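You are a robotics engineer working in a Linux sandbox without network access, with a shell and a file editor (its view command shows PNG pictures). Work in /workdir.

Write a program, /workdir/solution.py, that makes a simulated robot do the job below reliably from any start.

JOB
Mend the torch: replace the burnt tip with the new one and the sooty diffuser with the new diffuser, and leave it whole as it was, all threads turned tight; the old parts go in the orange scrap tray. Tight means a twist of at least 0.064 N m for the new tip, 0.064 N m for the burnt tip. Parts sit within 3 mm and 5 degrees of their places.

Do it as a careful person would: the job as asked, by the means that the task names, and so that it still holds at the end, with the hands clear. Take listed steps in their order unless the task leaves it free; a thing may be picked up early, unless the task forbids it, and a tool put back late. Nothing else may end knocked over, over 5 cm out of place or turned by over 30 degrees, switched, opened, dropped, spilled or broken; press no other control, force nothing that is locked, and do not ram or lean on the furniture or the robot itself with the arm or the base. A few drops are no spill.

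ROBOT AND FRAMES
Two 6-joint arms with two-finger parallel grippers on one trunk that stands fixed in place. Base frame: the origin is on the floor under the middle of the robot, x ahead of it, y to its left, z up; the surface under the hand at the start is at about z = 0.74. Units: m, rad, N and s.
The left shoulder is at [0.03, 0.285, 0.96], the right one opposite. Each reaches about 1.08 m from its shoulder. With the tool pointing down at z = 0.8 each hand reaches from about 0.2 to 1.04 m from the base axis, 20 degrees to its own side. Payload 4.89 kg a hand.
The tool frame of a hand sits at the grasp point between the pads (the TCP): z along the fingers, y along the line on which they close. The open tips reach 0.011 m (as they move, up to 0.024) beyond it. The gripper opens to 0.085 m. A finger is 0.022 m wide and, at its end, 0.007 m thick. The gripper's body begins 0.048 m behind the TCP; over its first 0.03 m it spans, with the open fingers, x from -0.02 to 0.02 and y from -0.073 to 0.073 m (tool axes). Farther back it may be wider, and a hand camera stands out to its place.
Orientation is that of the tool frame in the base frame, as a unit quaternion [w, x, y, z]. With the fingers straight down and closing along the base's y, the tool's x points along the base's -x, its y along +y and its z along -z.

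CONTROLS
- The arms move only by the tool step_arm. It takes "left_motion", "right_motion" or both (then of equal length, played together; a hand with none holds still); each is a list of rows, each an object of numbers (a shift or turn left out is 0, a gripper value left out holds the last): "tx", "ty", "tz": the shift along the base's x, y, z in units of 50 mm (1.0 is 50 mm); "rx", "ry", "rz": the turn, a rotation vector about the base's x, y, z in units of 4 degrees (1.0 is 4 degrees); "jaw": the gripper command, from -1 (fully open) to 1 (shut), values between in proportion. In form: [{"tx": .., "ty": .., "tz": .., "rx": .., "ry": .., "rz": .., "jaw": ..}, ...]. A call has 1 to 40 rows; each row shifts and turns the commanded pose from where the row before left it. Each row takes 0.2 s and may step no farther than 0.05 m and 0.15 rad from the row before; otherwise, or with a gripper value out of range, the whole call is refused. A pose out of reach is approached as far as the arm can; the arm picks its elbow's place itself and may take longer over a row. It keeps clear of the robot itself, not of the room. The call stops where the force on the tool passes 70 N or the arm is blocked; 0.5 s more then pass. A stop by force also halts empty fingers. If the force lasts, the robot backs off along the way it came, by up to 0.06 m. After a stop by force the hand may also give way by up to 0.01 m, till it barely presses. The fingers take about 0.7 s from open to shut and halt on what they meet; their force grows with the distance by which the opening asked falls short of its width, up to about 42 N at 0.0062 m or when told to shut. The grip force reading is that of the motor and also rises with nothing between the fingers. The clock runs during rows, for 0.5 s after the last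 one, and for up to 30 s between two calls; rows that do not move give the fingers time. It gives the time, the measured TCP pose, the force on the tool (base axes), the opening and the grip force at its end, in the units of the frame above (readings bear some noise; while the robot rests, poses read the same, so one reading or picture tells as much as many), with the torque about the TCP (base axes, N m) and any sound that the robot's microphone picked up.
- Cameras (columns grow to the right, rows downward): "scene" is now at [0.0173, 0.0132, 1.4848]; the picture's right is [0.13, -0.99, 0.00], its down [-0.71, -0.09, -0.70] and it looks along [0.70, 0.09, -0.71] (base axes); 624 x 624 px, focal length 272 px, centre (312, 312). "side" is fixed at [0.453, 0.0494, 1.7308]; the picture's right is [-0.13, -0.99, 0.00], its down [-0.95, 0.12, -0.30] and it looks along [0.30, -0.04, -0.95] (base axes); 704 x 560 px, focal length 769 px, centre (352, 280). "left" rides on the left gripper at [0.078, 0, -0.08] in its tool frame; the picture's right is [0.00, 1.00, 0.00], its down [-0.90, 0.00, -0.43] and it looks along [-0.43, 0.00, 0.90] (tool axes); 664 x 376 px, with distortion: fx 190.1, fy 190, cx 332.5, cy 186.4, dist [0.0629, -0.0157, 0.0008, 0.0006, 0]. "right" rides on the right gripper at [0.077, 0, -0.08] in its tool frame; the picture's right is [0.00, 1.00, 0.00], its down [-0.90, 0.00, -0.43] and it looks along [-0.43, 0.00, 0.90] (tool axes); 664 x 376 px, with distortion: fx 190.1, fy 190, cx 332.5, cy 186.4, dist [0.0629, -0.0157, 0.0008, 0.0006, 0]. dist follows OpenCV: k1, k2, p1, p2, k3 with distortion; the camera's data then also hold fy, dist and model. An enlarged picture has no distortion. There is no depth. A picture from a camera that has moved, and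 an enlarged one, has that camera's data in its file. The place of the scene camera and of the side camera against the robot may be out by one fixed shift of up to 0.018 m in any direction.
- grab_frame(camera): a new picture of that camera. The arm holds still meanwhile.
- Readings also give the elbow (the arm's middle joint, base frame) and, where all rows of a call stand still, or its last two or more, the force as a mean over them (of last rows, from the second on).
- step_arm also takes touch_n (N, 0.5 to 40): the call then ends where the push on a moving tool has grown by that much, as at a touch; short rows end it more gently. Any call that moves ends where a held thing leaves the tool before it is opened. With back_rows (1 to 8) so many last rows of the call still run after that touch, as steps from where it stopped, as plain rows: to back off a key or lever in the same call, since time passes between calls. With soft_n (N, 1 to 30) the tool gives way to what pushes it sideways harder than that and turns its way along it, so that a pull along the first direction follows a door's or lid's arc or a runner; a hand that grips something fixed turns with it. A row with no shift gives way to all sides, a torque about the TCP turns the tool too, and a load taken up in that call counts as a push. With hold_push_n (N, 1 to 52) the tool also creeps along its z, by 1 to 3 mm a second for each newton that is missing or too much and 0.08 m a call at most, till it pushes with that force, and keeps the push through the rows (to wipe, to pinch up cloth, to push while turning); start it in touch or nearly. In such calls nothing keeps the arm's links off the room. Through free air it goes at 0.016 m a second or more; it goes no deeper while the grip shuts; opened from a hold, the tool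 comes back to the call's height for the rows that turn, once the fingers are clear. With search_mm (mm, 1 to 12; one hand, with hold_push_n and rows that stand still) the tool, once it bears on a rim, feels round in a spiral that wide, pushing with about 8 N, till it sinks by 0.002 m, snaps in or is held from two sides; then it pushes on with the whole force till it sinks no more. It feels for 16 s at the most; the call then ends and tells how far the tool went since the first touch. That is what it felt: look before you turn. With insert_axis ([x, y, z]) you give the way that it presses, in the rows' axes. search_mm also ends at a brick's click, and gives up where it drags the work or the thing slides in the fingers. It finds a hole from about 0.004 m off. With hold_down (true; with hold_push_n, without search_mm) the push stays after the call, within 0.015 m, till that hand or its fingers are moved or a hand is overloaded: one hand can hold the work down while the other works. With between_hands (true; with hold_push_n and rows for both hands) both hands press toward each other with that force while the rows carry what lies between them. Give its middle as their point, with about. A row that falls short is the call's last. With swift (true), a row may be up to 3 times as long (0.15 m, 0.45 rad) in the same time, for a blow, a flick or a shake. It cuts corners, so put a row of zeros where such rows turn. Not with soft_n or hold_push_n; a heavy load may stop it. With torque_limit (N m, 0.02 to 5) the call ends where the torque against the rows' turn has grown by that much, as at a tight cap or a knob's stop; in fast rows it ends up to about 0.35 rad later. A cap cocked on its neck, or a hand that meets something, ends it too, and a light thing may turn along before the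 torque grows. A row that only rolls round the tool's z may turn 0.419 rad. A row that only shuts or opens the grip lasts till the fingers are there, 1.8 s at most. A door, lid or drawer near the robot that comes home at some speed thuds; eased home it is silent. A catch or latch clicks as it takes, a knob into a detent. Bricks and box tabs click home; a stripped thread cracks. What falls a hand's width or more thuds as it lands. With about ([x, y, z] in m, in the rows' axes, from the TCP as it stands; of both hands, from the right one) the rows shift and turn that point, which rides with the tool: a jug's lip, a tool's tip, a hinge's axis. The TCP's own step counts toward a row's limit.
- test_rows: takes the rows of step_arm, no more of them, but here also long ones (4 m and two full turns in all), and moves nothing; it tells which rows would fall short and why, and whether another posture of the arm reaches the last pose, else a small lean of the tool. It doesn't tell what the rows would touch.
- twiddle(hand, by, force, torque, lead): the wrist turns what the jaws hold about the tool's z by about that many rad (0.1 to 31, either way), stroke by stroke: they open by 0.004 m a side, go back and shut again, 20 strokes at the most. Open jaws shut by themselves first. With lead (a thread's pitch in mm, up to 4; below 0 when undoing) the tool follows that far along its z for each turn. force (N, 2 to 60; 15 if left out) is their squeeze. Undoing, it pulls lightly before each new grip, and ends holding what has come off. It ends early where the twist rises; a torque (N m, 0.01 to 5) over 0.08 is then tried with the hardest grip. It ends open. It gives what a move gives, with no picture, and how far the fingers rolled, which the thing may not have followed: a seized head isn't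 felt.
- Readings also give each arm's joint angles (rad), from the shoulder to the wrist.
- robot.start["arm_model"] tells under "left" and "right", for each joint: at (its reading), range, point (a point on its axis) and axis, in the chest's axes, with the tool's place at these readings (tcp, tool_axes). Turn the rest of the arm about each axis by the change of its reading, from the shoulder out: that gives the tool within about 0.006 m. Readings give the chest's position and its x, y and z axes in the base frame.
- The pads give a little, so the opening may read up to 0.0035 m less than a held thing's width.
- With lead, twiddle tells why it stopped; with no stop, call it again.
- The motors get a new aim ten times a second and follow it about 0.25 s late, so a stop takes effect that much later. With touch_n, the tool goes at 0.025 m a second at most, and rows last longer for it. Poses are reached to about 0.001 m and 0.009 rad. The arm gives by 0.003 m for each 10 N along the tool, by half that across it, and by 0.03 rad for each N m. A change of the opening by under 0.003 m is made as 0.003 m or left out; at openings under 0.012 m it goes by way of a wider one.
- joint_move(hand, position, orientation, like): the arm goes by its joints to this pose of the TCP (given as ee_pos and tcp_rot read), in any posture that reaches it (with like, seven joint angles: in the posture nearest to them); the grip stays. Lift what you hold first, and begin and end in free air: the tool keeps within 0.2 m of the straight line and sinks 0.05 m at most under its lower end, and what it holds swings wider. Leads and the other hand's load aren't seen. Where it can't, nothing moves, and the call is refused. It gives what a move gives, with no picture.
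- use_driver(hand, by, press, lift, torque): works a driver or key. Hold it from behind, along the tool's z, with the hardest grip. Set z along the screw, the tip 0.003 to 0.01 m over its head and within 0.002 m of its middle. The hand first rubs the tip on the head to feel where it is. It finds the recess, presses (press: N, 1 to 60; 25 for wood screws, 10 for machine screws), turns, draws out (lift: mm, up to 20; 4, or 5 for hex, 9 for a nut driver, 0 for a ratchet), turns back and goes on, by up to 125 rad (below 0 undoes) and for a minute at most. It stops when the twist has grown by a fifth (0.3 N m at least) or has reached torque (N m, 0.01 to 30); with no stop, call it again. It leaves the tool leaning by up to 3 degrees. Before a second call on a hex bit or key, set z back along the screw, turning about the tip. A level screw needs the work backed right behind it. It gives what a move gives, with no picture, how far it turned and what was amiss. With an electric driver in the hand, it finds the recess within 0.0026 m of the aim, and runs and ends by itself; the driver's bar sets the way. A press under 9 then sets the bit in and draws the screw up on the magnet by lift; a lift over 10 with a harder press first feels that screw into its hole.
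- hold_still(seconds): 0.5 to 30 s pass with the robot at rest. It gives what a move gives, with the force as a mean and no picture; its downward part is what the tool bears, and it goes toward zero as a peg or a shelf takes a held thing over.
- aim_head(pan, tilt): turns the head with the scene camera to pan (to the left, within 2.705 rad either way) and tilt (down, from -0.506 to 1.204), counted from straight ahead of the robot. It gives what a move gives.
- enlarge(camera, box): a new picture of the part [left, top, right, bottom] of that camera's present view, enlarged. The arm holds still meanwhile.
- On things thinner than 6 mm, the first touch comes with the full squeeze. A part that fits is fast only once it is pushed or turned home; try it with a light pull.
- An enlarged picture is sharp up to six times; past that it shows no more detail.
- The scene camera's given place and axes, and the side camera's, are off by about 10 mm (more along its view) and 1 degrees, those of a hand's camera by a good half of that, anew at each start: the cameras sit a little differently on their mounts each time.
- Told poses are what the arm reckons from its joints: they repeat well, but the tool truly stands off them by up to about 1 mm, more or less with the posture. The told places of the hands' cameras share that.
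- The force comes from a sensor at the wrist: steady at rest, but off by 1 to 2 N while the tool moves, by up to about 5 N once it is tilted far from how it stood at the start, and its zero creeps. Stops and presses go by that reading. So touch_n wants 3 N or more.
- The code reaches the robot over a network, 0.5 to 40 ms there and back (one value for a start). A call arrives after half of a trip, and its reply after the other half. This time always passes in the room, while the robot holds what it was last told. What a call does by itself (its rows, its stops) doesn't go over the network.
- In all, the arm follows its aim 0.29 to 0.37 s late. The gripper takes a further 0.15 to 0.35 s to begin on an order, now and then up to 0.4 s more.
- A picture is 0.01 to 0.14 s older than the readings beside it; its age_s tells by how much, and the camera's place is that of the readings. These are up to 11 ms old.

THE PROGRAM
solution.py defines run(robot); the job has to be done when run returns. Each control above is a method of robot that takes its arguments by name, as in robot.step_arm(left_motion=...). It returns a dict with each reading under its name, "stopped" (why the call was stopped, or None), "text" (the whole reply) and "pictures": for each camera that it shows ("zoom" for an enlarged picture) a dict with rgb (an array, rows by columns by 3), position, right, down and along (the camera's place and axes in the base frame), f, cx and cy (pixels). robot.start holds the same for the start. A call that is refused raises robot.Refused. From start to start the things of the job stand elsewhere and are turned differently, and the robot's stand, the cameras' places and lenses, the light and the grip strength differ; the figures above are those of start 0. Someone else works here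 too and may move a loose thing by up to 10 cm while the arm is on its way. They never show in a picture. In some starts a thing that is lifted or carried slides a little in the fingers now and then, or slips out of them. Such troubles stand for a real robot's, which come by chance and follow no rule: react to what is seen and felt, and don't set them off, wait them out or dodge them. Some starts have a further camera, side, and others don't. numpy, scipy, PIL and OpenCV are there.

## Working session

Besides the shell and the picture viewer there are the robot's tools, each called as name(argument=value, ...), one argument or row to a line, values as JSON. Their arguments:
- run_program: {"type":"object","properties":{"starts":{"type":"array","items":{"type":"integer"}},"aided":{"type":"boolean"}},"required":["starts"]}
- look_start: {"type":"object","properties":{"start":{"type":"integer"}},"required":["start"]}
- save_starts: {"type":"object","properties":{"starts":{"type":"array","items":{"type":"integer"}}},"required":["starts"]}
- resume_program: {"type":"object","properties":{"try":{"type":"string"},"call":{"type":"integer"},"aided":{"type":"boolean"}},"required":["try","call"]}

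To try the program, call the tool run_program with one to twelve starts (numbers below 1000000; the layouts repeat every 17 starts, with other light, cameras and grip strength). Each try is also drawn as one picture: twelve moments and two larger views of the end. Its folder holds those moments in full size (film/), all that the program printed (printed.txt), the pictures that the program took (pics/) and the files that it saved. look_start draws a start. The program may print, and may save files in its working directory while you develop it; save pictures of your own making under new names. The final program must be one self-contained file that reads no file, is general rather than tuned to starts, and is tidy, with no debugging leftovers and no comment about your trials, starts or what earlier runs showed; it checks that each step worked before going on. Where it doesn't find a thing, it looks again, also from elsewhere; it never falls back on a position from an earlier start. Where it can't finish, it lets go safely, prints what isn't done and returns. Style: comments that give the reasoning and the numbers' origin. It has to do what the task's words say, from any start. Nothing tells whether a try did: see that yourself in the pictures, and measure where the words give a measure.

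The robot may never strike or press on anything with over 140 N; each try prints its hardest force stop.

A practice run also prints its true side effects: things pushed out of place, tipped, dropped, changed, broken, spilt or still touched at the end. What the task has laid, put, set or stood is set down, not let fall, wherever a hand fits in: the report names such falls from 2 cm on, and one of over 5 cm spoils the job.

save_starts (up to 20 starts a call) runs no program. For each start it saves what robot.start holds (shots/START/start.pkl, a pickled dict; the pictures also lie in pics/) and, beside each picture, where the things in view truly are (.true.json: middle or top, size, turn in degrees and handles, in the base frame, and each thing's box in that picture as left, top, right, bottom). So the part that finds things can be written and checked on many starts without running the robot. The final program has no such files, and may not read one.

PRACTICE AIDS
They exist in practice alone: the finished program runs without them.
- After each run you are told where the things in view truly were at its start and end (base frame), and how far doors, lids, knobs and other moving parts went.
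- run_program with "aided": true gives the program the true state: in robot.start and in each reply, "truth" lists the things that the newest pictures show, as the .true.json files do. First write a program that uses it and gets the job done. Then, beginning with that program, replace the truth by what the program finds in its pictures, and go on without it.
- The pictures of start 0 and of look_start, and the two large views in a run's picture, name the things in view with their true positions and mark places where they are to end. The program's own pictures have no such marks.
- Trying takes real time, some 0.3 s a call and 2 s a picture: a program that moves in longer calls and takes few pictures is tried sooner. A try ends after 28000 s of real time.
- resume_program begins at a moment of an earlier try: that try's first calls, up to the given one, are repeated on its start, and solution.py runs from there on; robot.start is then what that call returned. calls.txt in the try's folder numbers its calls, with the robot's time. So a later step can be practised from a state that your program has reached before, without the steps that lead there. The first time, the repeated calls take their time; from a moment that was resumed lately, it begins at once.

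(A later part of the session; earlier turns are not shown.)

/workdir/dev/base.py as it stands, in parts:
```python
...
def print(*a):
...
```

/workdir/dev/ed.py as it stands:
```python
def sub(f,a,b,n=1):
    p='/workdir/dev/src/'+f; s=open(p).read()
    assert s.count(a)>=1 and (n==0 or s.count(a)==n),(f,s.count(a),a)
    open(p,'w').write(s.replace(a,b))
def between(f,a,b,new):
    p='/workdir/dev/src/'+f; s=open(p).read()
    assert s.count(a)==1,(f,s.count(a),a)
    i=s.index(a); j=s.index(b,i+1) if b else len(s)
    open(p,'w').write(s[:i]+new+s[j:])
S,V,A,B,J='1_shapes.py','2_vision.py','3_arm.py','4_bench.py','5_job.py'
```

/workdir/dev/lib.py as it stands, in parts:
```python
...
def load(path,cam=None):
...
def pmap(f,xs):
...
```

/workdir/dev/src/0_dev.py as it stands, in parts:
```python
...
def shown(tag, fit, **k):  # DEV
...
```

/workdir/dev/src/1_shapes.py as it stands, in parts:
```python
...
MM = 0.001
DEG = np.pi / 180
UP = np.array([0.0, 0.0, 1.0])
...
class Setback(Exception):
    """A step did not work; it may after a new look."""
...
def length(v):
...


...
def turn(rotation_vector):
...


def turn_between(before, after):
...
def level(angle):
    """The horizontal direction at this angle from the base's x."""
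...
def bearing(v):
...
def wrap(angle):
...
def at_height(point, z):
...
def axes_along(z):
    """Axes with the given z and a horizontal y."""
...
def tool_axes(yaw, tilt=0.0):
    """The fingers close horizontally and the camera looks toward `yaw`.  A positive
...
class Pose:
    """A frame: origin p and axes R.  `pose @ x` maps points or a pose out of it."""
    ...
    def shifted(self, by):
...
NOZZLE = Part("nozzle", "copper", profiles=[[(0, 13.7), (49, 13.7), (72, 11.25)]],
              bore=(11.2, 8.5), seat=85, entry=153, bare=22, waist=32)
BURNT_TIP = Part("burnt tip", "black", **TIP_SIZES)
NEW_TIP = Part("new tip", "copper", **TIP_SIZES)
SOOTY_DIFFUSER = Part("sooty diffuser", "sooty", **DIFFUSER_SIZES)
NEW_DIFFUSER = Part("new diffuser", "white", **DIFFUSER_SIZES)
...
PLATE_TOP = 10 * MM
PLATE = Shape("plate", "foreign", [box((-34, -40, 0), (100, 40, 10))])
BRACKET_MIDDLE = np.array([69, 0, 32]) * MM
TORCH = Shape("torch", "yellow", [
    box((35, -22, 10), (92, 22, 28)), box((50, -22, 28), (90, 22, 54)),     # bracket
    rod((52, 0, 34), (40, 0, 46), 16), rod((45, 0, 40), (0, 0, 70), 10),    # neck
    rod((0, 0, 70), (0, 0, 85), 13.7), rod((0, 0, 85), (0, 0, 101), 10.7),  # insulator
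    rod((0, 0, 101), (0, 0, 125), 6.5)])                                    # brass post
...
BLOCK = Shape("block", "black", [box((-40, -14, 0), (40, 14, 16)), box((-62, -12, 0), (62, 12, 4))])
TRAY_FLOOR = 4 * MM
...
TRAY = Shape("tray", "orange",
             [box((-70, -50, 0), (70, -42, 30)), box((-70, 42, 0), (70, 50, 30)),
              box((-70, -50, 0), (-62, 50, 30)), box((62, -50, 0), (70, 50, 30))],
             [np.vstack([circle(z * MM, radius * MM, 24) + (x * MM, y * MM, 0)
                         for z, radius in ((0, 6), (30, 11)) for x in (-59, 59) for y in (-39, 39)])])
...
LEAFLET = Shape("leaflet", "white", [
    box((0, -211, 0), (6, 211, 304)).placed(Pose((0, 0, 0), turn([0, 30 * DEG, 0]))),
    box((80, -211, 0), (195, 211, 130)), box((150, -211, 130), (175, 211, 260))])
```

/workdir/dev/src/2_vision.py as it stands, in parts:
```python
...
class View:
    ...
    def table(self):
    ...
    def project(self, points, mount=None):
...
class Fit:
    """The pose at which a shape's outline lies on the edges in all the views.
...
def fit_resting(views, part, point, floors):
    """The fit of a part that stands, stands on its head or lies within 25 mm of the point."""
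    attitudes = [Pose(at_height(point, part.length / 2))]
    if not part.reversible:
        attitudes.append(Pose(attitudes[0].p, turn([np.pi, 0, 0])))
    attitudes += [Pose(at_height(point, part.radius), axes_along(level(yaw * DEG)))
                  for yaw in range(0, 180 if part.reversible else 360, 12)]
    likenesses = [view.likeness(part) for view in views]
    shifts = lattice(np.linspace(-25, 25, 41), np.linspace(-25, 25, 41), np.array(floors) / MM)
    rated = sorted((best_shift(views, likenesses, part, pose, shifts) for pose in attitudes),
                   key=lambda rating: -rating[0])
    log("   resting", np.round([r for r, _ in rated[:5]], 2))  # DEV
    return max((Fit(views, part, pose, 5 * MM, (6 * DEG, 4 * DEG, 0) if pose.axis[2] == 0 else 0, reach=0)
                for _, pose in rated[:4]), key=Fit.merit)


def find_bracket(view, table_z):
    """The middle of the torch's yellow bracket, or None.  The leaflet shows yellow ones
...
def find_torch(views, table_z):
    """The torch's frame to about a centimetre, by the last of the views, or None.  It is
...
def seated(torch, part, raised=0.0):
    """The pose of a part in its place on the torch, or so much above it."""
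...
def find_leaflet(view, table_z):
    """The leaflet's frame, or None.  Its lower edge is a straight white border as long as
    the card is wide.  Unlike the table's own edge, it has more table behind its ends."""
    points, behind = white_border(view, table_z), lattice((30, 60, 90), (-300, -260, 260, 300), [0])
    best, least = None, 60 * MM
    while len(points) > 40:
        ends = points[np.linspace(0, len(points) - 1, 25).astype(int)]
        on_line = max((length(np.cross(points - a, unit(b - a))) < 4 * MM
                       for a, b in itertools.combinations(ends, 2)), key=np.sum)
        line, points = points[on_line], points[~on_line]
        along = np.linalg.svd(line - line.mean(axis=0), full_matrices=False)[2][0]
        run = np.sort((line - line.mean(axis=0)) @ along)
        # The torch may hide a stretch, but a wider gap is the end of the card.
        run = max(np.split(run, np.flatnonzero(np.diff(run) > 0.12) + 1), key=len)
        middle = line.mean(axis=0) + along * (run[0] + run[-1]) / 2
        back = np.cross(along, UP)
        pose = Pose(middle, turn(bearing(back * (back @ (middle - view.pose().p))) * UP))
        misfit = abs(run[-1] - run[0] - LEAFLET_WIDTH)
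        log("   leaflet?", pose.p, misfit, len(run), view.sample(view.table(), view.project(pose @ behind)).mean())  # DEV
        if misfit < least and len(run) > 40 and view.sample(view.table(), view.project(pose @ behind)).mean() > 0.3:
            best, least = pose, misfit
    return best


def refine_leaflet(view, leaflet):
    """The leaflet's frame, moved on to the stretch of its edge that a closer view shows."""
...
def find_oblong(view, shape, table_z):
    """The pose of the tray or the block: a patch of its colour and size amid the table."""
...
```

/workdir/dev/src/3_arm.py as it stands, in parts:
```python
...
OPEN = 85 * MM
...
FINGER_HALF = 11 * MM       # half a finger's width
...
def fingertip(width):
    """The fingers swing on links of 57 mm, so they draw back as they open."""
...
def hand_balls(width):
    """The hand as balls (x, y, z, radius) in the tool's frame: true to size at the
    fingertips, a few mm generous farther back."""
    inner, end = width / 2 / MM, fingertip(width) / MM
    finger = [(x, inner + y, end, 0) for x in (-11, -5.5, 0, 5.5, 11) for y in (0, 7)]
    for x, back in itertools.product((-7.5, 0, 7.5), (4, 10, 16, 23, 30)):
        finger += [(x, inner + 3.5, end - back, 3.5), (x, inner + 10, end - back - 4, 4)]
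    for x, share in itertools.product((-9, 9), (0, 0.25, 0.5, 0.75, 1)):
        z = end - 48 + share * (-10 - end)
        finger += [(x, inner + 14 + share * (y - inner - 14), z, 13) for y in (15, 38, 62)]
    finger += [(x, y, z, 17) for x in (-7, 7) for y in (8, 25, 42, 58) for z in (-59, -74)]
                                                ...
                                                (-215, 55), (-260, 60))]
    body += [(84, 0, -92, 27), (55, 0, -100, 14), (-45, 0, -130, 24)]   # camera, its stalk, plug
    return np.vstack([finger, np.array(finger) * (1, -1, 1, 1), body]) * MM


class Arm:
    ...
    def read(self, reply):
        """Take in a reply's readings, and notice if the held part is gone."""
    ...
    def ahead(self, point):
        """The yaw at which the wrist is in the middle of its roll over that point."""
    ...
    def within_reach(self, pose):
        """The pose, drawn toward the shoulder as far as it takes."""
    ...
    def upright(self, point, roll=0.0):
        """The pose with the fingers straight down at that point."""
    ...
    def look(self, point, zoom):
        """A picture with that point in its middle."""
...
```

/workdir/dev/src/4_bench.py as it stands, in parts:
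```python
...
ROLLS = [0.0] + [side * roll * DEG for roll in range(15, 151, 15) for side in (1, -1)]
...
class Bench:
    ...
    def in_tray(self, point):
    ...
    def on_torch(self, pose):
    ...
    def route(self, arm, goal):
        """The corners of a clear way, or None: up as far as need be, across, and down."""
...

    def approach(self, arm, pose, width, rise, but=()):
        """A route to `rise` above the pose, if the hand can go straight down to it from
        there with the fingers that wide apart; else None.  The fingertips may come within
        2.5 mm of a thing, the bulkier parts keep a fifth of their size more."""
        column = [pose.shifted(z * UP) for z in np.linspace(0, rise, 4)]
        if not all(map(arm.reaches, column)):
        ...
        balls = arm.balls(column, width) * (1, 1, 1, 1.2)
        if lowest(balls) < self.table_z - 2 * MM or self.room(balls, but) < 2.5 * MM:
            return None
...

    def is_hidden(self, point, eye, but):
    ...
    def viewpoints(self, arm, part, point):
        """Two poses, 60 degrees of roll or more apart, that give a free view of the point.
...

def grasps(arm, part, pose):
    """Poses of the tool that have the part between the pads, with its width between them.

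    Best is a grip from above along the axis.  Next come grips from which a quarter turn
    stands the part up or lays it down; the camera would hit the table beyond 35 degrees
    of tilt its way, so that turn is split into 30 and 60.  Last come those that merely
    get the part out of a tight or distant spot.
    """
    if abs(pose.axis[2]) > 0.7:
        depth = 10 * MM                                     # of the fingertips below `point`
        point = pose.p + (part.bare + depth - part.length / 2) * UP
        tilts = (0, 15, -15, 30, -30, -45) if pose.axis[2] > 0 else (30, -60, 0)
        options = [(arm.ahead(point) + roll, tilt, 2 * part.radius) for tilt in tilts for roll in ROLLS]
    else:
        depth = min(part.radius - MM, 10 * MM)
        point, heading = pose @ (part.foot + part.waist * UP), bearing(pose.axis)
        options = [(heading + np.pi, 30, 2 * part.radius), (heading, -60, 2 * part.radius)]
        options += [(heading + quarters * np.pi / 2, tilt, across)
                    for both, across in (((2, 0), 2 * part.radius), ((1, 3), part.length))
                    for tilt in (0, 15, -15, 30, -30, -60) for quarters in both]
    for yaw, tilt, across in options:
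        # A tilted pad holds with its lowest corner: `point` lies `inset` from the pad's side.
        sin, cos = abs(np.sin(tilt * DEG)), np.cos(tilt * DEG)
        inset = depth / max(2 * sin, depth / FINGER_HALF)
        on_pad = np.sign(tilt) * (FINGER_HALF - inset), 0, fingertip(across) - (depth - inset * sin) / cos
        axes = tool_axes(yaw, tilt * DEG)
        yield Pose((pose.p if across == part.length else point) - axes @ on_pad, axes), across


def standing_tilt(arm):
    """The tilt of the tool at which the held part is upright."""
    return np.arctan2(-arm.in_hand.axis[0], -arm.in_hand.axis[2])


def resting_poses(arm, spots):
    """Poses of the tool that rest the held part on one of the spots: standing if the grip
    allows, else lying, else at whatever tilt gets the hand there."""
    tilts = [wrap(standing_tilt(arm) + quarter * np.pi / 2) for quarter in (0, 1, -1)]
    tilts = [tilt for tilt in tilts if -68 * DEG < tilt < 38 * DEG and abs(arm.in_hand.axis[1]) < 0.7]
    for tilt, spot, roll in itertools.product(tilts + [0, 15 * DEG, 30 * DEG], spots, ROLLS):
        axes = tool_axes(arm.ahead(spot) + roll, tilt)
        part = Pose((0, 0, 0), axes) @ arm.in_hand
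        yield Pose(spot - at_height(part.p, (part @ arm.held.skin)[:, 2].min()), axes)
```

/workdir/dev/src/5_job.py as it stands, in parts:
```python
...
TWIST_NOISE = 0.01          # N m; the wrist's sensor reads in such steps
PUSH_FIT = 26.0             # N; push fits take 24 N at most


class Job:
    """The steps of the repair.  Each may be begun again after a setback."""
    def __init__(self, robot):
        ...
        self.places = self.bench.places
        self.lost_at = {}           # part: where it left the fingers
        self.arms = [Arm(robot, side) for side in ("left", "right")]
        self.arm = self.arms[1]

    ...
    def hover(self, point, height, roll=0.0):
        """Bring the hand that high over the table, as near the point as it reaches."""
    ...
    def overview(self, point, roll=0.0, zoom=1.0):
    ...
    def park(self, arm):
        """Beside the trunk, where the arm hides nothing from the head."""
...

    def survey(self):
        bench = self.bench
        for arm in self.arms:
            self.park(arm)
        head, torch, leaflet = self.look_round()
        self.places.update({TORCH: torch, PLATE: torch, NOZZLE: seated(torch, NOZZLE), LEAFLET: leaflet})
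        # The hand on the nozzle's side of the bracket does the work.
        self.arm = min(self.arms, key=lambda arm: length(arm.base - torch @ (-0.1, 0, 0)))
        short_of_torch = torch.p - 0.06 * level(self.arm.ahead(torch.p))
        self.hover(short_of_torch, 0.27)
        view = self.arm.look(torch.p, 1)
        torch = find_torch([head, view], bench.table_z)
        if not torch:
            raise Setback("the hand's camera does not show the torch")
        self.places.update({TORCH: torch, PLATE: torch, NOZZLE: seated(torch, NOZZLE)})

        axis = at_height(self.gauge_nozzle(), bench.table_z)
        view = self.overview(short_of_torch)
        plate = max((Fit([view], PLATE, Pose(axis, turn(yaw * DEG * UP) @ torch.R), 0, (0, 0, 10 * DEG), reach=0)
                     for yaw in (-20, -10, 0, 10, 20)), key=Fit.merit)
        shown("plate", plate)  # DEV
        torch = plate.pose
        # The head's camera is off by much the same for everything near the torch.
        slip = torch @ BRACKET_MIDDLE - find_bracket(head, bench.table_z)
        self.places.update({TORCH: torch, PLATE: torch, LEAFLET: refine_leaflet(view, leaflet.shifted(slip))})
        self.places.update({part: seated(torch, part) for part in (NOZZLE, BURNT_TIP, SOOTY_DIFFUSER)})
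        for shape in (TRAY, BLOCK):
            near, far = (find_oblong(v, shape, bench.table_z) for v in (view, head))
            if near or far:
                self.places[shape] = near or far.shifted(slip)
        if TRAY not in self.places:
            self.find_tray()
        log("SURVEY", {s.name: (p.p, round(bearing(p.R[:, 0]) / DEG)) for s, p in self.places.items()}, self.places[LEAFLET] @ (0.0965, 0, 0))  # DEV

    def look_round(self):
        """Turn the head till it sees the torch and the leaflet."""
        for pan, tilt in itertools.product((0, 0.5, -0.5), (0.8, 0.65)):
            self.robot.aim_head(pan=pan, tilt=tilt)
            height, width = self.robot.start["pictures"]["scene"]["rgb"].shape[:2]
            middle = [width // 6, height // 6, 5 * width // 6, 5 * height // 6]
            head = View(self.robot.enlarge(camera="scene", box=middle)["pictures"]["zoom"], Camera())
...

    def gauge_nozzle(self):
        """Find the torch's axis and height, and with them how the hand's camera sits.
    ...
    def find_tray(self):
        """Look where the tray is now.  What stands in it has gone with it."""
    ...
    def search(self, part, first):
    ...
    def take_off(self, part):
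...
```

View /tmp/b.png

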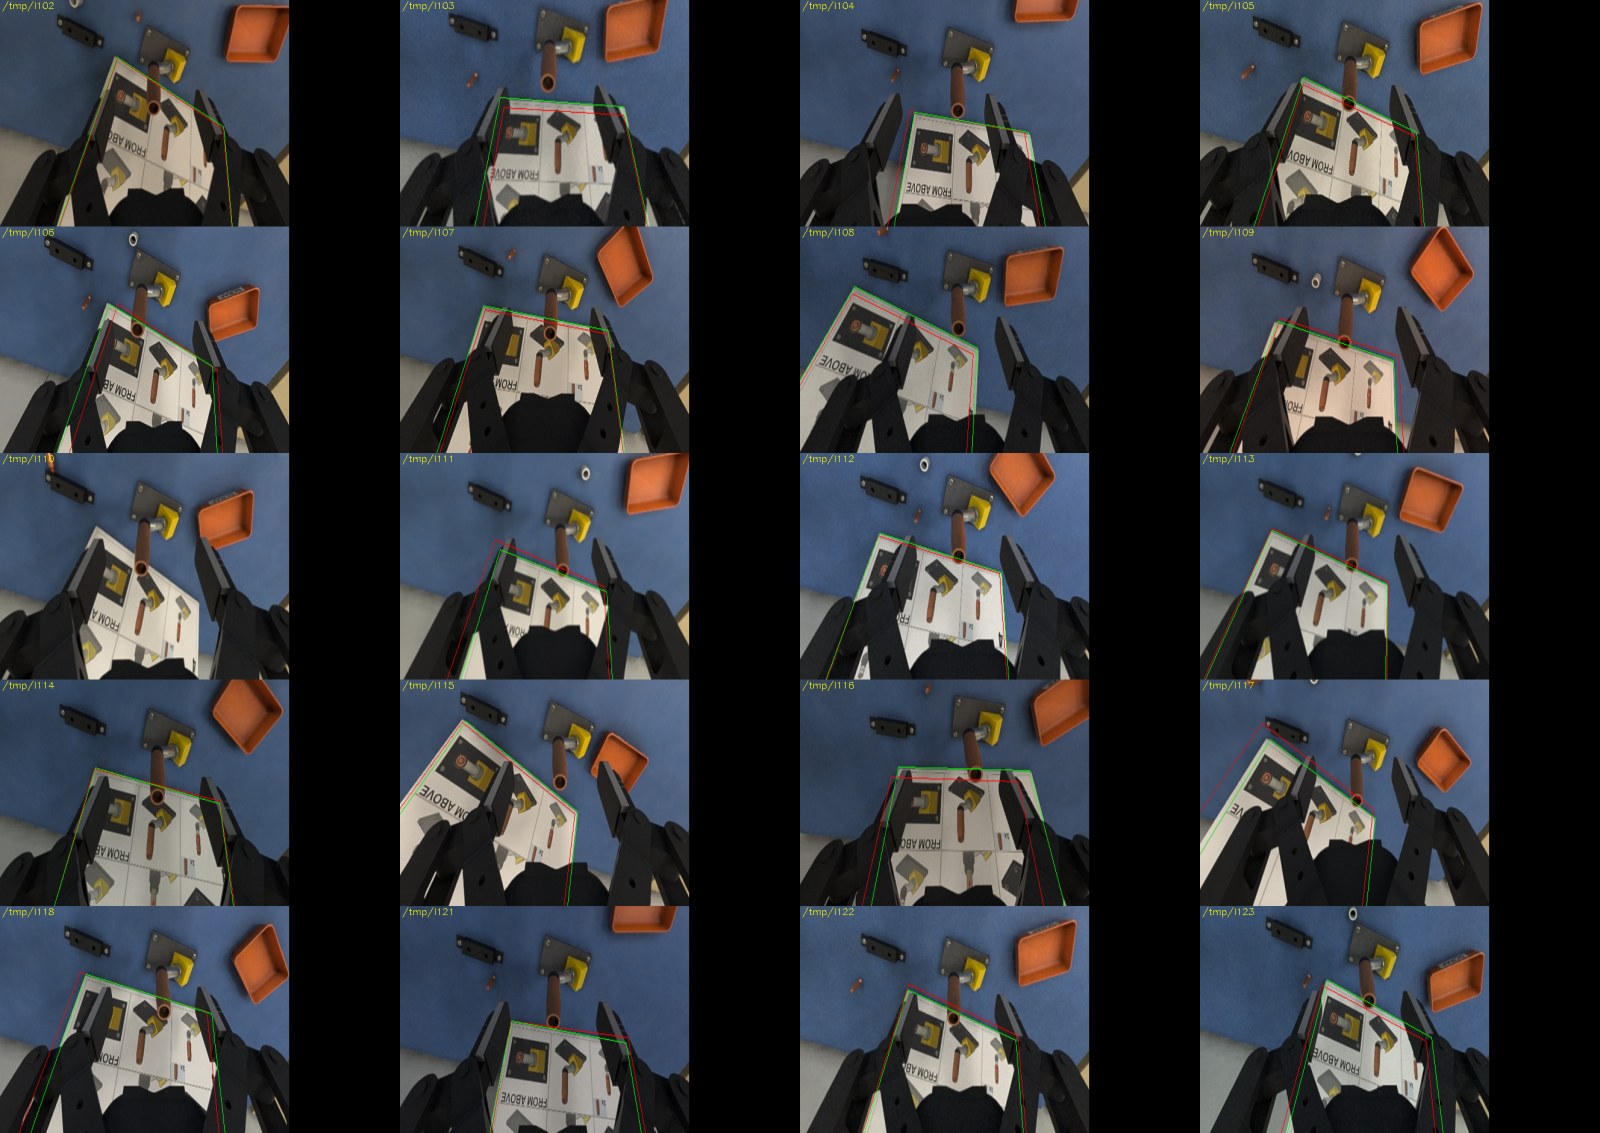

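```bash
cd /workdir/dev && cat > e.py <<'EOF'
from ed import *
sub(V,'''        log("   leaflet?", pose.p, misfit, len(run), view.sample(view.table(), view.project(pose @ behind)).mean())  # DEV
        if misfit < least and len(run) > 40 and view.sample(view.table(), view.project(pose @ behind)).mean() > 0.3:
''','''        is_amid_table = view.sample(view.table(), view.project(pose @ behind)).mean() > 0.7
        if misfit < least and len(run) > 40 and is_amid_table:
''')
sub(V,'it has more table behind its ends','it has table behind both its ends')
sub(A,'''    body += [(84, 0, -92, 27), (55, 0, -100, 14), (-45, 0, -130, 24)]   # camera, its stalk, plug
''','''    body += [(84, 0, -92, 27), (55, 0, -105, 14)]           # the camera and its stalk
    body += [(-42, 0, z, 24) for z in (-85, -105, -130)]    # the cable's box, opposite
''')
between(J,'    def survey(self):','    def look_round','''    def survey(self):
        """Find the torch and what stands round it: from the head, then with the hand."""
        bench = self.bench
        for arm in self.arms:
            self.park(arm)
        head, torch, leaflet = self.look_round()

        def note_places(torch, view):
            # The head's camera is off by much the same for everything near the torch.
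            off = torch @ BRACKET_MIDDLE - find_bracket(head, bench.table_z)
            self.places.update({TORCH: torch, PLATE: torch, LEAFLET: refine_leaflet(view, leaflet.shifted(off))})
            self.places.update({part: seated(torch, part) for part in (NOZZLE, BURNT_TIP, SOOTY_DIFFUSER)})
            return off

        note_places(torch, head)
        # The hand on the nozzle's side of the bracket does the work.
        self.arm, idle = sorted(self.arms, key=lambda arm: length(arm.base - torch @ (-0.1, 0, 0)))
        self.places[IDLE_HAND] = idle.pose
        short_of_torch = torch.p - 0.06 * level(self.arm.ahead(torch.p))
        self.hover(short_of_torch, 0.27)
        view = self.arm.look(torch.p, 1)
        torch = find_torch([head, view], bench.table_z)
        if not torch:
            raise Setback("the hand's camera does not show the torch")
        note_places(torch, view)

        axis = at_height(self.gauge_nozzle(), bench.table_z)
        view = self.overview(short_of_torch)
        plate = max((Fit([view], PLATE, Pose(axis, turn(yaw * DEG * UP) @ torch.R), 0, (0, 0, 10 * DEG), reach=0)
                     for yaw in (-20, -10, 0, 10, 20)), key=Fit.merit)
        shown("plate", plate)  # DEV
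        off = note_places(plate.pose, view)
        for shape in (TRAY, BLOCK):
            near, far = (find_oblong(v, shape, bench.table_z) for v in (view, head))
            if near or far:
                self.places[shape] = near or far.shifted(off)
        if TRAY not in self.places:
            self.find_tray()
        log("SURVEY", {s.name: (p.p, round(bearing(p.R[:, 0]) / DEG)) for s, p in self.places.items()})  # DEV

''')
sub(J,'''        self.arm, idle = sorted(self.arms, key=lambda arm: length(arm.base - torch @ (-0.1, 0, 0)))
        self.places[IDLE_HAND] = idle.pose
''','''        self.arm = min(self.arms, key=lambda arm: length(arm.base - torch @ (-0.1, 0, 0)))
''')
EOF
python3 e.py; ./lg 014_start123 72 80 330 | grep -v FIT; cat > t11.py <<'EOF'
exec(open('lib.py').read()); exec(open('src/5_job.py').read())
def log(*a): pass
def trace(*a): pass
class R: pass
def setup(n):
    r=R(); r.start=pickle.load(open('/workdir/shots/%d/start.pkl'%(n%17),'rb'))
    job=Job(r); L=open(glob.glob('/workdir/runs/01[34]_start%d/log.txt'%n)[0]).read()
    for s in (TORCH,PLATE,LEAFLET,TRAY,BLOCK):
        m=re.search(r"'%s': \(array\(\[(.*?)\]\), (-?\d+)"%s.name,L); p=np.array(m[1].split(','),float); p[2]=.74
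        job.places[s]=Pose(p,turn(int(m[2])*DEG*UP))
    job.places[LEAFLET]=job.places[LEAFLET]@Pose((-.013,0,0))
    if n==110: job.places[LEAFLET]=Pose((.826,.04,.74),turn(-12.7*DEG*UP))
    if n==115: job.places[LEAFLET]=Pose((.923,-.045,.74),turn(-15.4*DEG*UP))
    return job
def sample(i):
    g=np.random.default_rng(i); job=setup(102+i%17); b=job.bench; part=[NEW_TIP,NEW_DIFFUSER,NOZZLE][i%3]
    while 1:   # roll sideways until it touches something
        p=job.places[TORCH].p+np.r_[g.uniform(-.2,.1),g.uniform(-.25,.25),part.radius]; h=g.uniform(0,6.283)
        if b.in_tray(p): p[2]+=TRAY_FLOOR
        def room(p,h): return b.room(np.pad(Pose(p,axes_along(level(h)))@part.skin,((0,0),(0,1))))
        if room(p,h)<.001: continue
        for k in range(150):
            p=p+.001*level(h+np.pi/2)
            if room(p,h)<.001: break
        else: continue
        if i%2:   # swing parallel
            for k in range(90):
                o=[(p+.0005*level(h+np.pi/2),h+d*DEG) for d in np.array([0,1,-1,2,-2])*.06/part.length]
                o=[x for x in o if room(*x)>0]
                if not o: break
                p,h=o[0]
        return job,part,Pose(p,axes_along(level(h)))
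def one(i):
    job,part,pose=sample(i); arm=job.arm; job.places[part]=pose
    arm.aim=arm.pose=arm.within_reach(arm.upright(at_height(job.places[TORCH].p,.96)))
    t=time.process_time(); vp=job.bench.viewpoints(arm,part,pose.p); okv=bool(vp) and all(job.bench.route(arm,v) for v in vp)
    if okv: arm.aim=arm.pose=vp[-1]
    try: res=job.plan_grasp(part); ok=True
    except Setback: ok=False
    balls=np.pad(pose@part.skin,((0,0),(0,1)))
    near=min((s for s in job.places if s is not part),key=lambda s:job.bench.room(balls,[x for x in job.places if x is not s]))
    return part.name,near.name+('-in' if job.bench.in_tray(pose.p) else ''),ok,okv,time.process_time()-t,i,pose.p,bearing(pose.axis)/DEG
if __name__=='__main__':
    import collections
    res=pmap(one,range(306)); D=collections.defaultdict(list)
    for r in res: D[r[1],r[0]].append(r[2:4])
    for k in sorted(D): print(k,len(D[k]),np.sum(D[k],0))
    print('all',np.mean([r[2:4] for r in res],0),'time max',max(r[4] for r in res))
    if len(sys.argv)>1:
        for r in res:
            if not r[2] or not r[3]: print(r[:4],r[5],r[6].round(3),round(r[7]))
EOF
cat > e.py <<'EOF'
from ed import *
between(J,'    def pick_up(self, part):','        log("GRASP"','''    def plan_grasp(self, part):
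        """The best grasp that has room: its pose, the part's and the fingers' width, the way."""
        arm, pose = self.arm, self.places[part]
        heights = (pose @ part.skin)[:, 2]
        rise = np.ptp(heights) + 12 * MM
        but = [part, PLATE] if heights.min() > self.bench.table_z + PLATE_TOP - 2 * MM else [part]
        for (grasp, across), spare in itertools.product(grasps(arm, part, pose), (20 * MM, 7 * MM)):
            corners = self.bench.approach(arm, grasp, min(across + spare, OPEN), rise, but)
            if corners and not self.bench.is_hidden(pose.p, (corners[-1] @ arm.eye).p, part):
                return grasp, across, spare, corners
        raise Setback("the hand cannot get at the " + part.name)

    def pick_up(self, part):
        """Take the part from where it has just been found."""
        arm, pose = self.arm, self.places[part]
        if self.bench.on_torch(pose):
            return self.take_off(part)
        grasp, across, spare, corners = self.plan_grasp(part)
        rise = corners[-1].p[2] - grasp.p[2]
''')
EOF
python3 e.py; nproc; time python3 t11.py
```

```text
[270.8 #72] . r [0.666 0.1477 0.9463] yaw 75 tilt -0.3 err [0. 0. 0.] 0.0 w 9.9 F [0. -0.8 -0.4] Tz -0.01 q7 -0.72 
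[272.1 #73] . r [0.666 0.1476 0.9596] yaw 75 tilt -0.3 err [0. -0.1 0.1] 0.0 w 9.9 F [-0.4 -0.7 -0.2] Tz -0.05 q7 -0.72 
[274.7 #74] . r [0.6593 0.2251 0.959 ] yaw 39 tilt -0.1 err [0.4 -0. -0.5] 0.3 w 9.9 F [-0.5 -0.8 -0. ] Tz 0.0 q7 -0.01 
[276.5 #75] . r [0.6593 0.2251 0.959 ] yaw 39 tilt -0.1 err [0.4 -0. -0.5] 0.3 w 85.1 F [-0.5 -0.6 -0.1] Tz 0.0 q7 -0.01 
[276.5 #76] TRAY [0.6608 0.2286 0.7395] 127
[276.5 #76] FIND burnt tip [0.6662 0.1481 0.9293]
[278.5 #77] . r [0.6664 0.1478 0.9592] yaw 34 tilt -0.1 err [0.2 -0.3 -0.3] 0.5 w 85.1 F [-0.2 -0.6 -0.1] Tz -0.02 q7 -0.01 
[278.5 #78] sightings [array([0.3752, 0.5432, 0.7518]), array([0.7179, -0.0461, 0.7518]), array([0.6873, 0.1406, 0.7518]), array([0.7015, 0.1707, 0.7518]), array([0.6539, 0.0098, 0.7518]), array([0.439 , 0.5367, 0.7518]), array([0.8025, -0.1856, 0.7518]), array([0.6444, -0.0706, 0.7518])]
[282.7 #79] . r [0.3604 0.4012 0.8657] yaw 22 tilt 0.1 err [71.1 -59.2 21.2] 2.7 w 85.1 F [-0.1 -0.6 -0.3] Tz 0.0 q7 0.68 right hand out of reach, approached as far as the arm can: row 15 (row 15: the arm would meet the other arm; short by 0.021 m and 0.017 rad)
[282.7 #79] SETBACK the right arm was held up on its way 
[283.5 #80] . r [0.3608 0.401 0.8661] yaw 22 tilt 0.1 err [0.4 -0.2 0.4] 0.1 w 85.1 F [0.1 -0.4 -0.2] Tz -0.01 q7 0.68 
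2
('block', 'new diffuser') 19 [ 5 19]
('block', 'new tip') 12 [ 4 12]
('block', 'nozzle') 23 [23 23]
('leaflet', 'new diffuser') 28 [ 3 28]
('leaflet', 'new tip') 19 [ 1 19]
('leaflet', 'nozzle') 20 [11 20]
('plate', 'new diffuser') 25 [ 2 25]
('plate', 'new tip') 39 [ 6 39]
('plate', 'nozzle') 35 [30 35]
('tray', 'new diffuser') 20 [ 0 20]
('tray', 'new tip') 25 [ 2 25]
('tray', 'nozzle') 24 [13 24]
('tray-in', 'new diffuser') 10 [ 0 10]
('tray-in', 'new tip') 7 [0 7]
all [0.3268 1.    ] time max 0.5353760739999984
real	1m10.132s
user	2m18.015s
sys	0m0.544s
```

```bash
cd /workdir/dev; grep -h INHAND ../runs/01[13]_*/log.txt | sed -E 's/.*INHAND ([a-z ]+) exp.*foot diff/\1/' | awk '{print}' | sort | awk '{z=$NF; gsub(/\]/,"",z); if (z=="") z=$(NF-1); if (z>1.2||z<-1.2) print}'; grep -B2 "slipped out" ../runs/01[13]_*/log.txt | cut -c1-330
cat > e.py <<'EOF'
from ed import *
sub(V,'''                  for yaw in range(0, 180 if part.reversible else 360, 12)]''','''                  for yaw in range(90, 270 if part.reversible else 450, 12)]''')
between(B,'def grasps(arm, part, pose):','def standing_tilt','''def grasps(arm, part, pose):
    """Poses of the tool that have the part between the pads, with its width between them.

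    Best is a grip from above along the axis.  Next come grips from which a quarter turn
    stands the part up or lays it down; the camera would hit the table beyond 35 degrees
    of tilt its way, so that turn is split into 30 and 60.  Then come those that merely
    get the part out of a distant or tight spot, last with the very edge of the pads.
    """
    diameter, heading = 2 * part.radius, bearing(pose.axis)
    is_lying = abs(pose.axis[2]) < 0.7
    if is_lying:
        point, depth = pose @ (part.foot + part.waist * UP), min(part.radius - MM, 10 * MM)
        options = [(heading + np.pi, 30, diameter), (heading, -60, diameter)]
        options += [(heading + quarters * np.pi / 2, tilt, across)
                    for both, across in (((2, 0), diameter), ((1, 3), part.length))
                    for tilt in (0, 15, -15, 30, -30, -60) for quarters in both]
    else:
        point, depth = pose.p + (part.bare + 10 * MM - part.length / 2) * UP, 10 * MM
        tilts = (0, 15, -15, 30, -30, -45) if pose.axis[2] > 0 else (30, -60, 0)
        options = [(arm.ahead(point) + roll, tilt, diameter) for tilt in tilts for roll in ROLLS]
    middle = at_height(pose.p, point[2])
    for yaw, tilt, across in options:
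        # The fingertips go `depth` below `point`.  A tilted pad holds with its lowest
        # corner, so that `point` lies `inset` from the pad's side.
        sin, cos = abs(np.sin(tilt * DEG)), np.cos(tilt * DEG)
        inset = depth / max(2 * sin, depth / FINGER_HALF)
        on_pad = np.sign(tilt) * (FINGER_HALF - inset), 0, fingertip(across) - (depth - inset * sin) / cos
        axes = tool_axes(yaw, tilt * DEG)
        yield Pose((point if across == diameter else middle) - axes @ on_pad, axes), across
    for share, (yaw, tilt, across) in itertools.product((0.4, -0.4, 0.7, -0.7, 1, -1), options):
        if tilt == 0:
            edge = FINGER_HALF + (part.length / 5 if is_lying and across == diameter else -MM)
            yield Pose(middle, tool_axes(yaw)) @ Pose((share * edge, 0, depth - fingertip(across))), across


''')
between(B,'def resting_poses(arm, spots):',None,'''def resting_poses(arm, spots):
    """Poses of the tool that rest the held part on one of the spots: standing if the grip
    allows, else lying, else at whatever tilt gets the hand there.  The grip that stands a
    lying part up comes from its top end, so that end had better not point far away."""
    tilts = [wrap(standing_tilt(arm) + quarter * np.pi / 2) for quarter in (0, 1, -1)]
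    tilts = [tilt for tilt in tilts if -68 * DEG < tilt < 38 * DEG and abs(arm.in_hand.axis[1]) < 0.7]
    for tilt, spot in itertools.product(tilts + [0, 15 * DEG, 30 * DEG], spots):
        ahead = arm.ahead(spot)
        for axes in sorted((tool_axes(ahead + roll, tilt) for roll in ROLLS),
                           key=lambda axes: axes @ arm.in_hand.axis @ level(ahead) > 0.4):
            part = Pose((0, 0, 0), axes) @ arm.in_hand
            yield Pose(spot - at_height(part.p, (part @ arm.held.skin)[:, 2].min()), axes)


''')
sub(B,'''    def approach(self, arm, pose, width, rise, but=()):
        """A route to `rise` above the pose, if the hand can go straight down to it from
        there with the fingers that wide apart; else None.  The fingertips may come within
        2.5 mm of a thing, the bulkier parts keep a fifth of their size more."""''','''    def approach(self, arm, pose, width, rise, but=(), margin=2.5 * MM):
        """A route to `rise` above the pose, if the hand can go straight down to it from
        there with the fingers that wide apart; else None.  The fingertips keep `margin`
        from all things, the bulkier parts a fifth of their size more."""''')
sub(B,'self.room(balls, but) < 2.5 * MM','self.room(balls, but) < margin')
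between(J,'    def plan_grasp(self, part):','    def pick_up','''    def plan_grasp(self, part):
        """The best grasp that has room and has not failed before: its pose, the part's
        width between the pads, the opening for it, and the way there."""
        arm, bench, pose = self.arm, self.bench, self.places[part]
        heights = (pose @ part.skin)[:, 2]
        rise = max(np.ptp(heights) + 12 * MM, OVER_RIM)
        but = [part, PLATE] if heights.min() > bench.table_z + PLATE_TOP - 2 * MM else [part]
        untried = [(grasp, across) for grasp, across in grasps(arm, part, pose)
                   if all(length(grasp.p - failed.p) > 2 * MM or length(turn_between(grasp.R, failed.R)) > 20 * DEG
                          for failed in self.failed_grasps)]
        for margin, (grasp, across), spare in itertools.product((2.5 * MM, 0.5 * MM), untried, (20 * MM, 7 * MM)):
            opening = min(across + spare, OPEN)
            corners = bench.approach(arm, grasp, opening, rise, but, margin)
            if corners and not bench.is_hidden(pose.p, (corners[-1] @ arm.eye).p, part):
                return grasp, across, opening, corners
        raise Setback("the hand cannot get at the " + part.name)

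''')
sub(J,'''        self.lost_at = {}           # part: where it left the fingers
''','''        self.lost_at = {}           # part: where it was last known to be
        self.fallen = set()         # parts that slipped out and were not set down since
        self.failed_grasps = []
''')
sub(J,'''PUSH_FIT = 26.0             # N; push fits take 24 N at most
''','''PUSH_FIT = 26.0             # N; push fits take 24 N at most
OVER_RIM = 36 * MM          # the tray is 30 mm high
''')
EOF
python3 e.py; time python3 t11.py v
```

```text
new diffuser [-0.0075 -0.5391 -0.5297]
new diffuser [-0.0078 -0.8387  1.3974]
new diffuser [-0.011   0.8094 -0.1969]
new diffuser [-0.011   0.8509 -0.0352]
new diffuser [-0.0168  0.7894 -0.0708]
new diffuser [-0.0171  1.0476 -0.0848]
new diffuser [-0.025   0.7295  1.9693]
new diffuser [-0.0281  0.9235 -0.1883]
new diffuser [-0.0326  0.8048  1.9698]
new diffuser [-0.0423 -0.4374 -0.1051]
new diffuser [-0.0427  0.8379  1.2257]
new diffuser [-0.0427  1.1055 -0.4532]
new diffuser [-0.0434  1.2803  2.5362]
new diffuser [-0.0613  0.8303 -0.0308]
new diffuser [-0.1002  1.3541 -0.0586]
new diffuser [0.0178 0.7698 1.6965]
new tip [-0.0106  0.0306 -0.1243]
new tip [-0.0456 -0.9978  2.812 ]
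new tip [-0.0582  0.6612 -0.5564]
nozzle [ 0.0122  0.9255 -0.0813]
nozzle [ 0.0146 -1.5272 -0.4863]
nozzle [-0.0086 -0.6078 -0.2833]
nozzle [-0.0458 -0.7152 -0.5099]
../runs/013_start103/log.txt-[1500.0 #718]    . r [ 0.5252 -0.1472  0.804 ] yaw 16 tilt -0.2 err [-0.   0.9 -0.7] 0.3 w 18.6 F [ 0.6  0.1 -0. ] Tz 0.05 q7 0.00 
../runs/013_start103/log.txt-[1503.1 #719]    . r [ 0.7797 -0.1011  0.9172] yaw 14 tilt -0.1 err [-4.8  0.  -2.7] 0.2 w 0.0 F [0.  0.1 0. ] Tz 0.03 q7 0.00 heard: thud | stopped in row 13 (right hand): the held thing left the tool; the commanded pose is now the measured one
../runs/013_start103/log.txt:[1503.1 #719] SETBACK the new diffuser slipped out of the fingers 
--
../runs/013_start106/log.txt-[ 113.2 #53] PUT nozzle [ 0.5071 -0.1147  0.7862] [19.9986 -0.0545]
../runs/013_start106/log.txt-[ 115.0 #54]    . r [ 0.5083 -0.1152  0.8238] yaw 20 tilt -0.1 err [ 1.2 -0.5  1.6] 0.5 w 0.0 F [-0.1 -0.8  0.3] Tz 0.0 q7 0.00 stopped in row 7 (right hand): the held thing left the tool; the commanded pose is now the measured one
../runs/013_start106/log.txt:[ 115.0 #54] SETBACK the nozzle slipped out of the fingers 
--
../runs/013_start106/log.txt-[ 653.0 #217]    . r [ 0.4781 -0.1007  0.7702] yaw -181 tilt 30.1 err [ 0.3 -0.5  1.2] 0.2 w 26.5 F [-0.8 -0.5  1.3] Tz -0.07 q7 -2.85 
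../runs/013_start106/log.txt-[ 654.7 #218]    . r [ 0.4777 -0.1009  0.8094] yaw -181 tilt 30.1 err [-0.1 -0.7  0.5] 0.2 w 0.0 F [-1.6 -0.4  1.3] Tz -0.06 q7 -2.85 stopped in row 7 (right hand): the held thing left the tool; the commanded pose is now the measured one
../runs/013_start106/log.txt:[ 654.7 #218] SETBACK the nozzle slipped out of the fingers 
('block', 'new diffuser') 19 [18 19]
('block', 'new tip') 12 [11 12]
('block', 'nozzle') 23 [23 23]
('leaflet', 'new diffuser') 28 [10 28]
('leaflet', 'new tip') 19 [ 6 19]
('leaflet', 'nozzle') 20 [12 20]
('plate', 'new diffuser') 25 [17 25]
('plate', 'new tip') 39 [24 39]
('plate', 'nozzle') 35 [31 35]
('tray', 'new diffuser') 20 [13 20]
('tray', 'new tip') 25 [16 25]
('tray', 'nozzle') 24 [22 24]
('tray-in', 'new diffuser') 10 [ 6 10]
('tray-in', 'new tip') 7 [1 7]
all [0.6863 1.    ] time max 1.6740027020000028
('new tip', 'plate', False, True) 0 [ 0.756 -0.044  0.746] 15
('new diffuser', 'tray', False, True) 4 [0.623 0.179 0.75 ] -6
('new tip', 'leaflet', False, True) 6 [ 0.962 -0.244  0.746] -115
('new diffuser', 'leaflet', False, True) 10 [ 0.972 -0.167  0.75 ] -62
('new tip', 'tray-in', False, True) 12 [0.6   0.177 0.75 ] 68
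('new diffuser', 'tray', False, True) 16 [0.569 0.147 0.75 ] 8
('new tip', 'leaflet', False, True) 18 [0.887 0.184 0.746] -19
('nozzle', 'plate', False, True) 26 [0.808 0.12  0.754] -163
('new diffuser', 'leaflet', False, True) 28 [0.944 0.153 0.75 ] -84
('new diffuser', 'tray', False, True) 40 [0.716 0.114 0.75 ] -28
('new tip', 'tray-in', False, True) 45 [0.741 0.118 0.75 ] -83
('new tip', 'leaflet', False, True) 51 [ 0.857 -0.098  0.746] 87
('nozzle', 'leaflet', False, True) 53 [0.987 0.116 0.754] -84
('new diffuser', 'tray-in', False, True) 58 [0.643 0.143 0.754] 88
('nozzle', 'leaflet', False, True) 59 [ 0.788 -0.092  0.754] -103
('new tip', 'leaflet', False, True) 60 [0.925 0.044 0.746] -162
('new diffuser', 'plate', False, True) 64 [0.838 0.077 0.75 ] 24
('new tip', 'tray', False, True) 66 [0.798 0.176 0.746] 26
('nozzle', 'leaflet', False, True) 68 [0.859 0.204 0.754] -111
('new tip', 'leaflet', False, True) 69 [0.925 0.032 0.746] -97
('new diffuser', 'plate', False, True) 70 [ 0.888 -0.062  0.75 ] 165
('new diffuser', 'tray', False, True) 73 [0.829 0.208 0.75 ] 57
('new tip', 'leaflet', False, True) 75 [0.942 0.151 0.746] -79
('new diffuser', 'leaflet', False, True) 76 [0.841 0.142 0.75 ] -114
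('new diffuser', 'leaflet', False, True) 82 [ 0.889 -0.165  0.75 ] -22
('new diffuser', 'leaflet', False, True) 85 [0.855 0.087 0.75 ] -97
('new tip', 'tray', False, True) 87 [0.728 0.129 0.746] 106
('new diffuser', 'tray', False, True) 94 [0.725 0.183 0.75 ] 110
('nozzle', 'plate', False, True) 95 [0.858 0.079 0.754] 131
('new tip', 'plate', False, True) 96 [0.804 0.06  0.746] -163
('new tip', 'leaflet', False, True) 99 [ 0.893 -0.114  0.746] -86
('new diffuser', 'tray-in', False, True) 100 [0.745 0.17  0.754] -179
('new tip', 'tray', False, True) 105 [0.746 0.24  0.746] 35
('new diffuser', 'block', False, True) 106 [ 0.754 -0.253  0.75 ] 44
('nozzle', 'leaflet', False, True) 110 [ 0.796 -0.051  0.754] -103
('new diffuser', 'tray', False, True) 112 [0.684 0.128 0.75 ] -72
('nozzle', 'leaflet', False, True) 113 [0.944 0.155 0.754] -90
('new diffuser', 'plate', False, True) 115 [0.834 0.08  0.75 ] 89
('new tip', 'plate', False, True) 117 [ 0.781 -0.091  0.746] 10
('new diffuser', 'leaflet', False, True) 121 [ 1.006 -0.047  0.75 ] -83
('new tip', 'leaflet', False, True) 123 [ 0.809 -0.131  0.746] -5
('new diffuser', 'leaflet', False, True) 124 [0.883 0.219 0.75 ] -11
('nozzle', 'tray', False, True) 125 [0.866 0.083 0.754] 113
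('new diffuser', 'plate', False, True) 133 [ 0.837 -0.176  0.75 ] 130
('new tip', 'plate', False, True) 135 [ 0.695 -0.092  0.746] -15
('new tip', 'plate', False, True) 141 [0.86  0.11  0.746] 158
('new diffuser', 'tray-in', False, True) 145 [0.676 0.176 0.754] -115
('new tip', 'leaflet', False, True) 147 [0.941 0.039 0.746] -96
('new diffuser', 'plate', False, True) 148 [ 0.739 -0.098  0.75 ] -20
('new tip', 'tray', False, True) 150 [0.65  0.08  0.746] -78
('new diffuser', 'tray-in', False, True) 154 [0.754 0.102 0.754] -37
('new tip', 'tray', False, True) 159 [0.828 0.167 0.746] 97
('new tip', 'block', False, True) 168 [ 0.798 -0.22   0.746] -66
('nozzle', 'leaflet', False, True) 170 [0.853 0.255 0.754] -51
('new tip', 'plate', False, True) 171 [ 0.738 -0.091  0.746] -87
('new tip', 'leaflet', False, True) 174 [0.812 0.212 0.746] -28
('nozzle', 'tray', False, True) 176 [0.886 0.053 0.754] 130
('new tip', 'tray-in', False, True) 180 [0.778 0.119 0.75 ] -59
('new tip', 'tray', False, True) 183 [0.75  0.132 0.746] -91
('new tip', 'tray', False, True) 189 [0.738 0.097 0.746] 109
('new diffuser', 'leaflet', False, True) 196 [ 0.934 -0.054  0.75 ] -98
('nozzle', 'leaflet', False, True) 197 [0.969 0.111 0.754] -85
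('new tip', 'tray', False, True) 198 [0.767 0.203 0.746] 31
('new tip', 'leaflet', False, True) 201 [ 0.898 -0.201  0.746] -104
('new diffuser', 'plate', False, True) 202 [ 0.73  -0.059  0.75 ] -66
('new tip', 'plate', False, True) 204 [0.782 0.115 0.746] -137
('new diffuser', 'leaflet', False, True) 205 [ 0.963 -0.185  0.75 ] -80
('new tip', 'plate', False, True) 210 [ 0.785 -0.109  0.746] -69
('new diffuser', 'leaflet', False, True) 214 [ 0.97 -0.03  0.75] -62
('new diffuser', 'leaflet', False, True) 217 [0.956 0.099 0.75 ] -105
('nozzle', 'leaflet', False, True) 218 [ 0.882 -0.1    0.754] -72
('nozzle', 'plate', False, True) 227 [ 0.782 -0.042  0.754] -86
('new tip', 'tray-in', False, True) 228 [0.671 0.224 0.75 ] 39
('new diffuser', 'plate', False, True) 232 [ 0.729 -0.022  0.75 ] -124
('new tip', 'plate', False, True) 234 [0.737 0.004 0.746] -87
('new diffuser', 'leaflet', False, True) 238 [0.855 0.113 0.75 ] -122
('new diffuser', 'leaflet', False, True) 241 [0.916 0.088 0.75 ] -94
('new tip', 'tray-in', False, True) 243 [0.791 0.192 0.75 ] -120
('new diffuser', 'plate', False, True) 247 [0.816 0.11  0.75 ] 180
('new diffuser', 'tray', False, True) 250 [0.578 0.061 0.75 ] 27
('new tip', 'tray-in', False, True) 255 [0.678 0.278 0.75 ] -67
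('new diffuser', 'leaflet', False, True) 256 [ 0.94  -0.061  0.75 ] -87
('nozzle', 'plate', False, True) 257 [0.877 0.062 0.754] -177
('new diffuser', 'leaflet', False, True) 259 [ 0.788 -0.077  0.75 ] -97
('new tip', 'plate', False, True) 261 [ 0.787 -0.014  0.746] -79
('new tip', 'plate', False, True) 264 [ 0.77  -0.042  0.746] 12
('new tip', 'plate', False, True) 270 [ 0.778 -0.096  0.746] 31
('new tip', 'leaflet', False, True) 279 [ 0.952 -0.105  0.746] -84
('new diffuser', 'leaflet', False, True) 283 [ 0.932 -0.065  0.75 ] -93
('new tip', 'plate', False, True) 285 [0.735 0.022 0.746] -107
('new tip', 'plate', False, True) 288 [ 0.715 -0.097  0.746] -30
('new tip', 'plate', False, True) 291 [ 0.788 -0.062  0.746] -90
('new tip', 'leaflet', False, True) 294 [ 0.944 -0.053  0.746] -70
('new diffuser', 'leaflet', False, True) 298 [ 0.929 -0.059  0.75 ] -141
('new tip', 'tray', False, True) 300 [0.771 0.095 0.746] 129
('new diffuser', 'leaflet', False, True) 301 [0.834 0.14  0.75 ] -85
real	1m53.861s
user	3m14.791s
sys	0m0.640s
```

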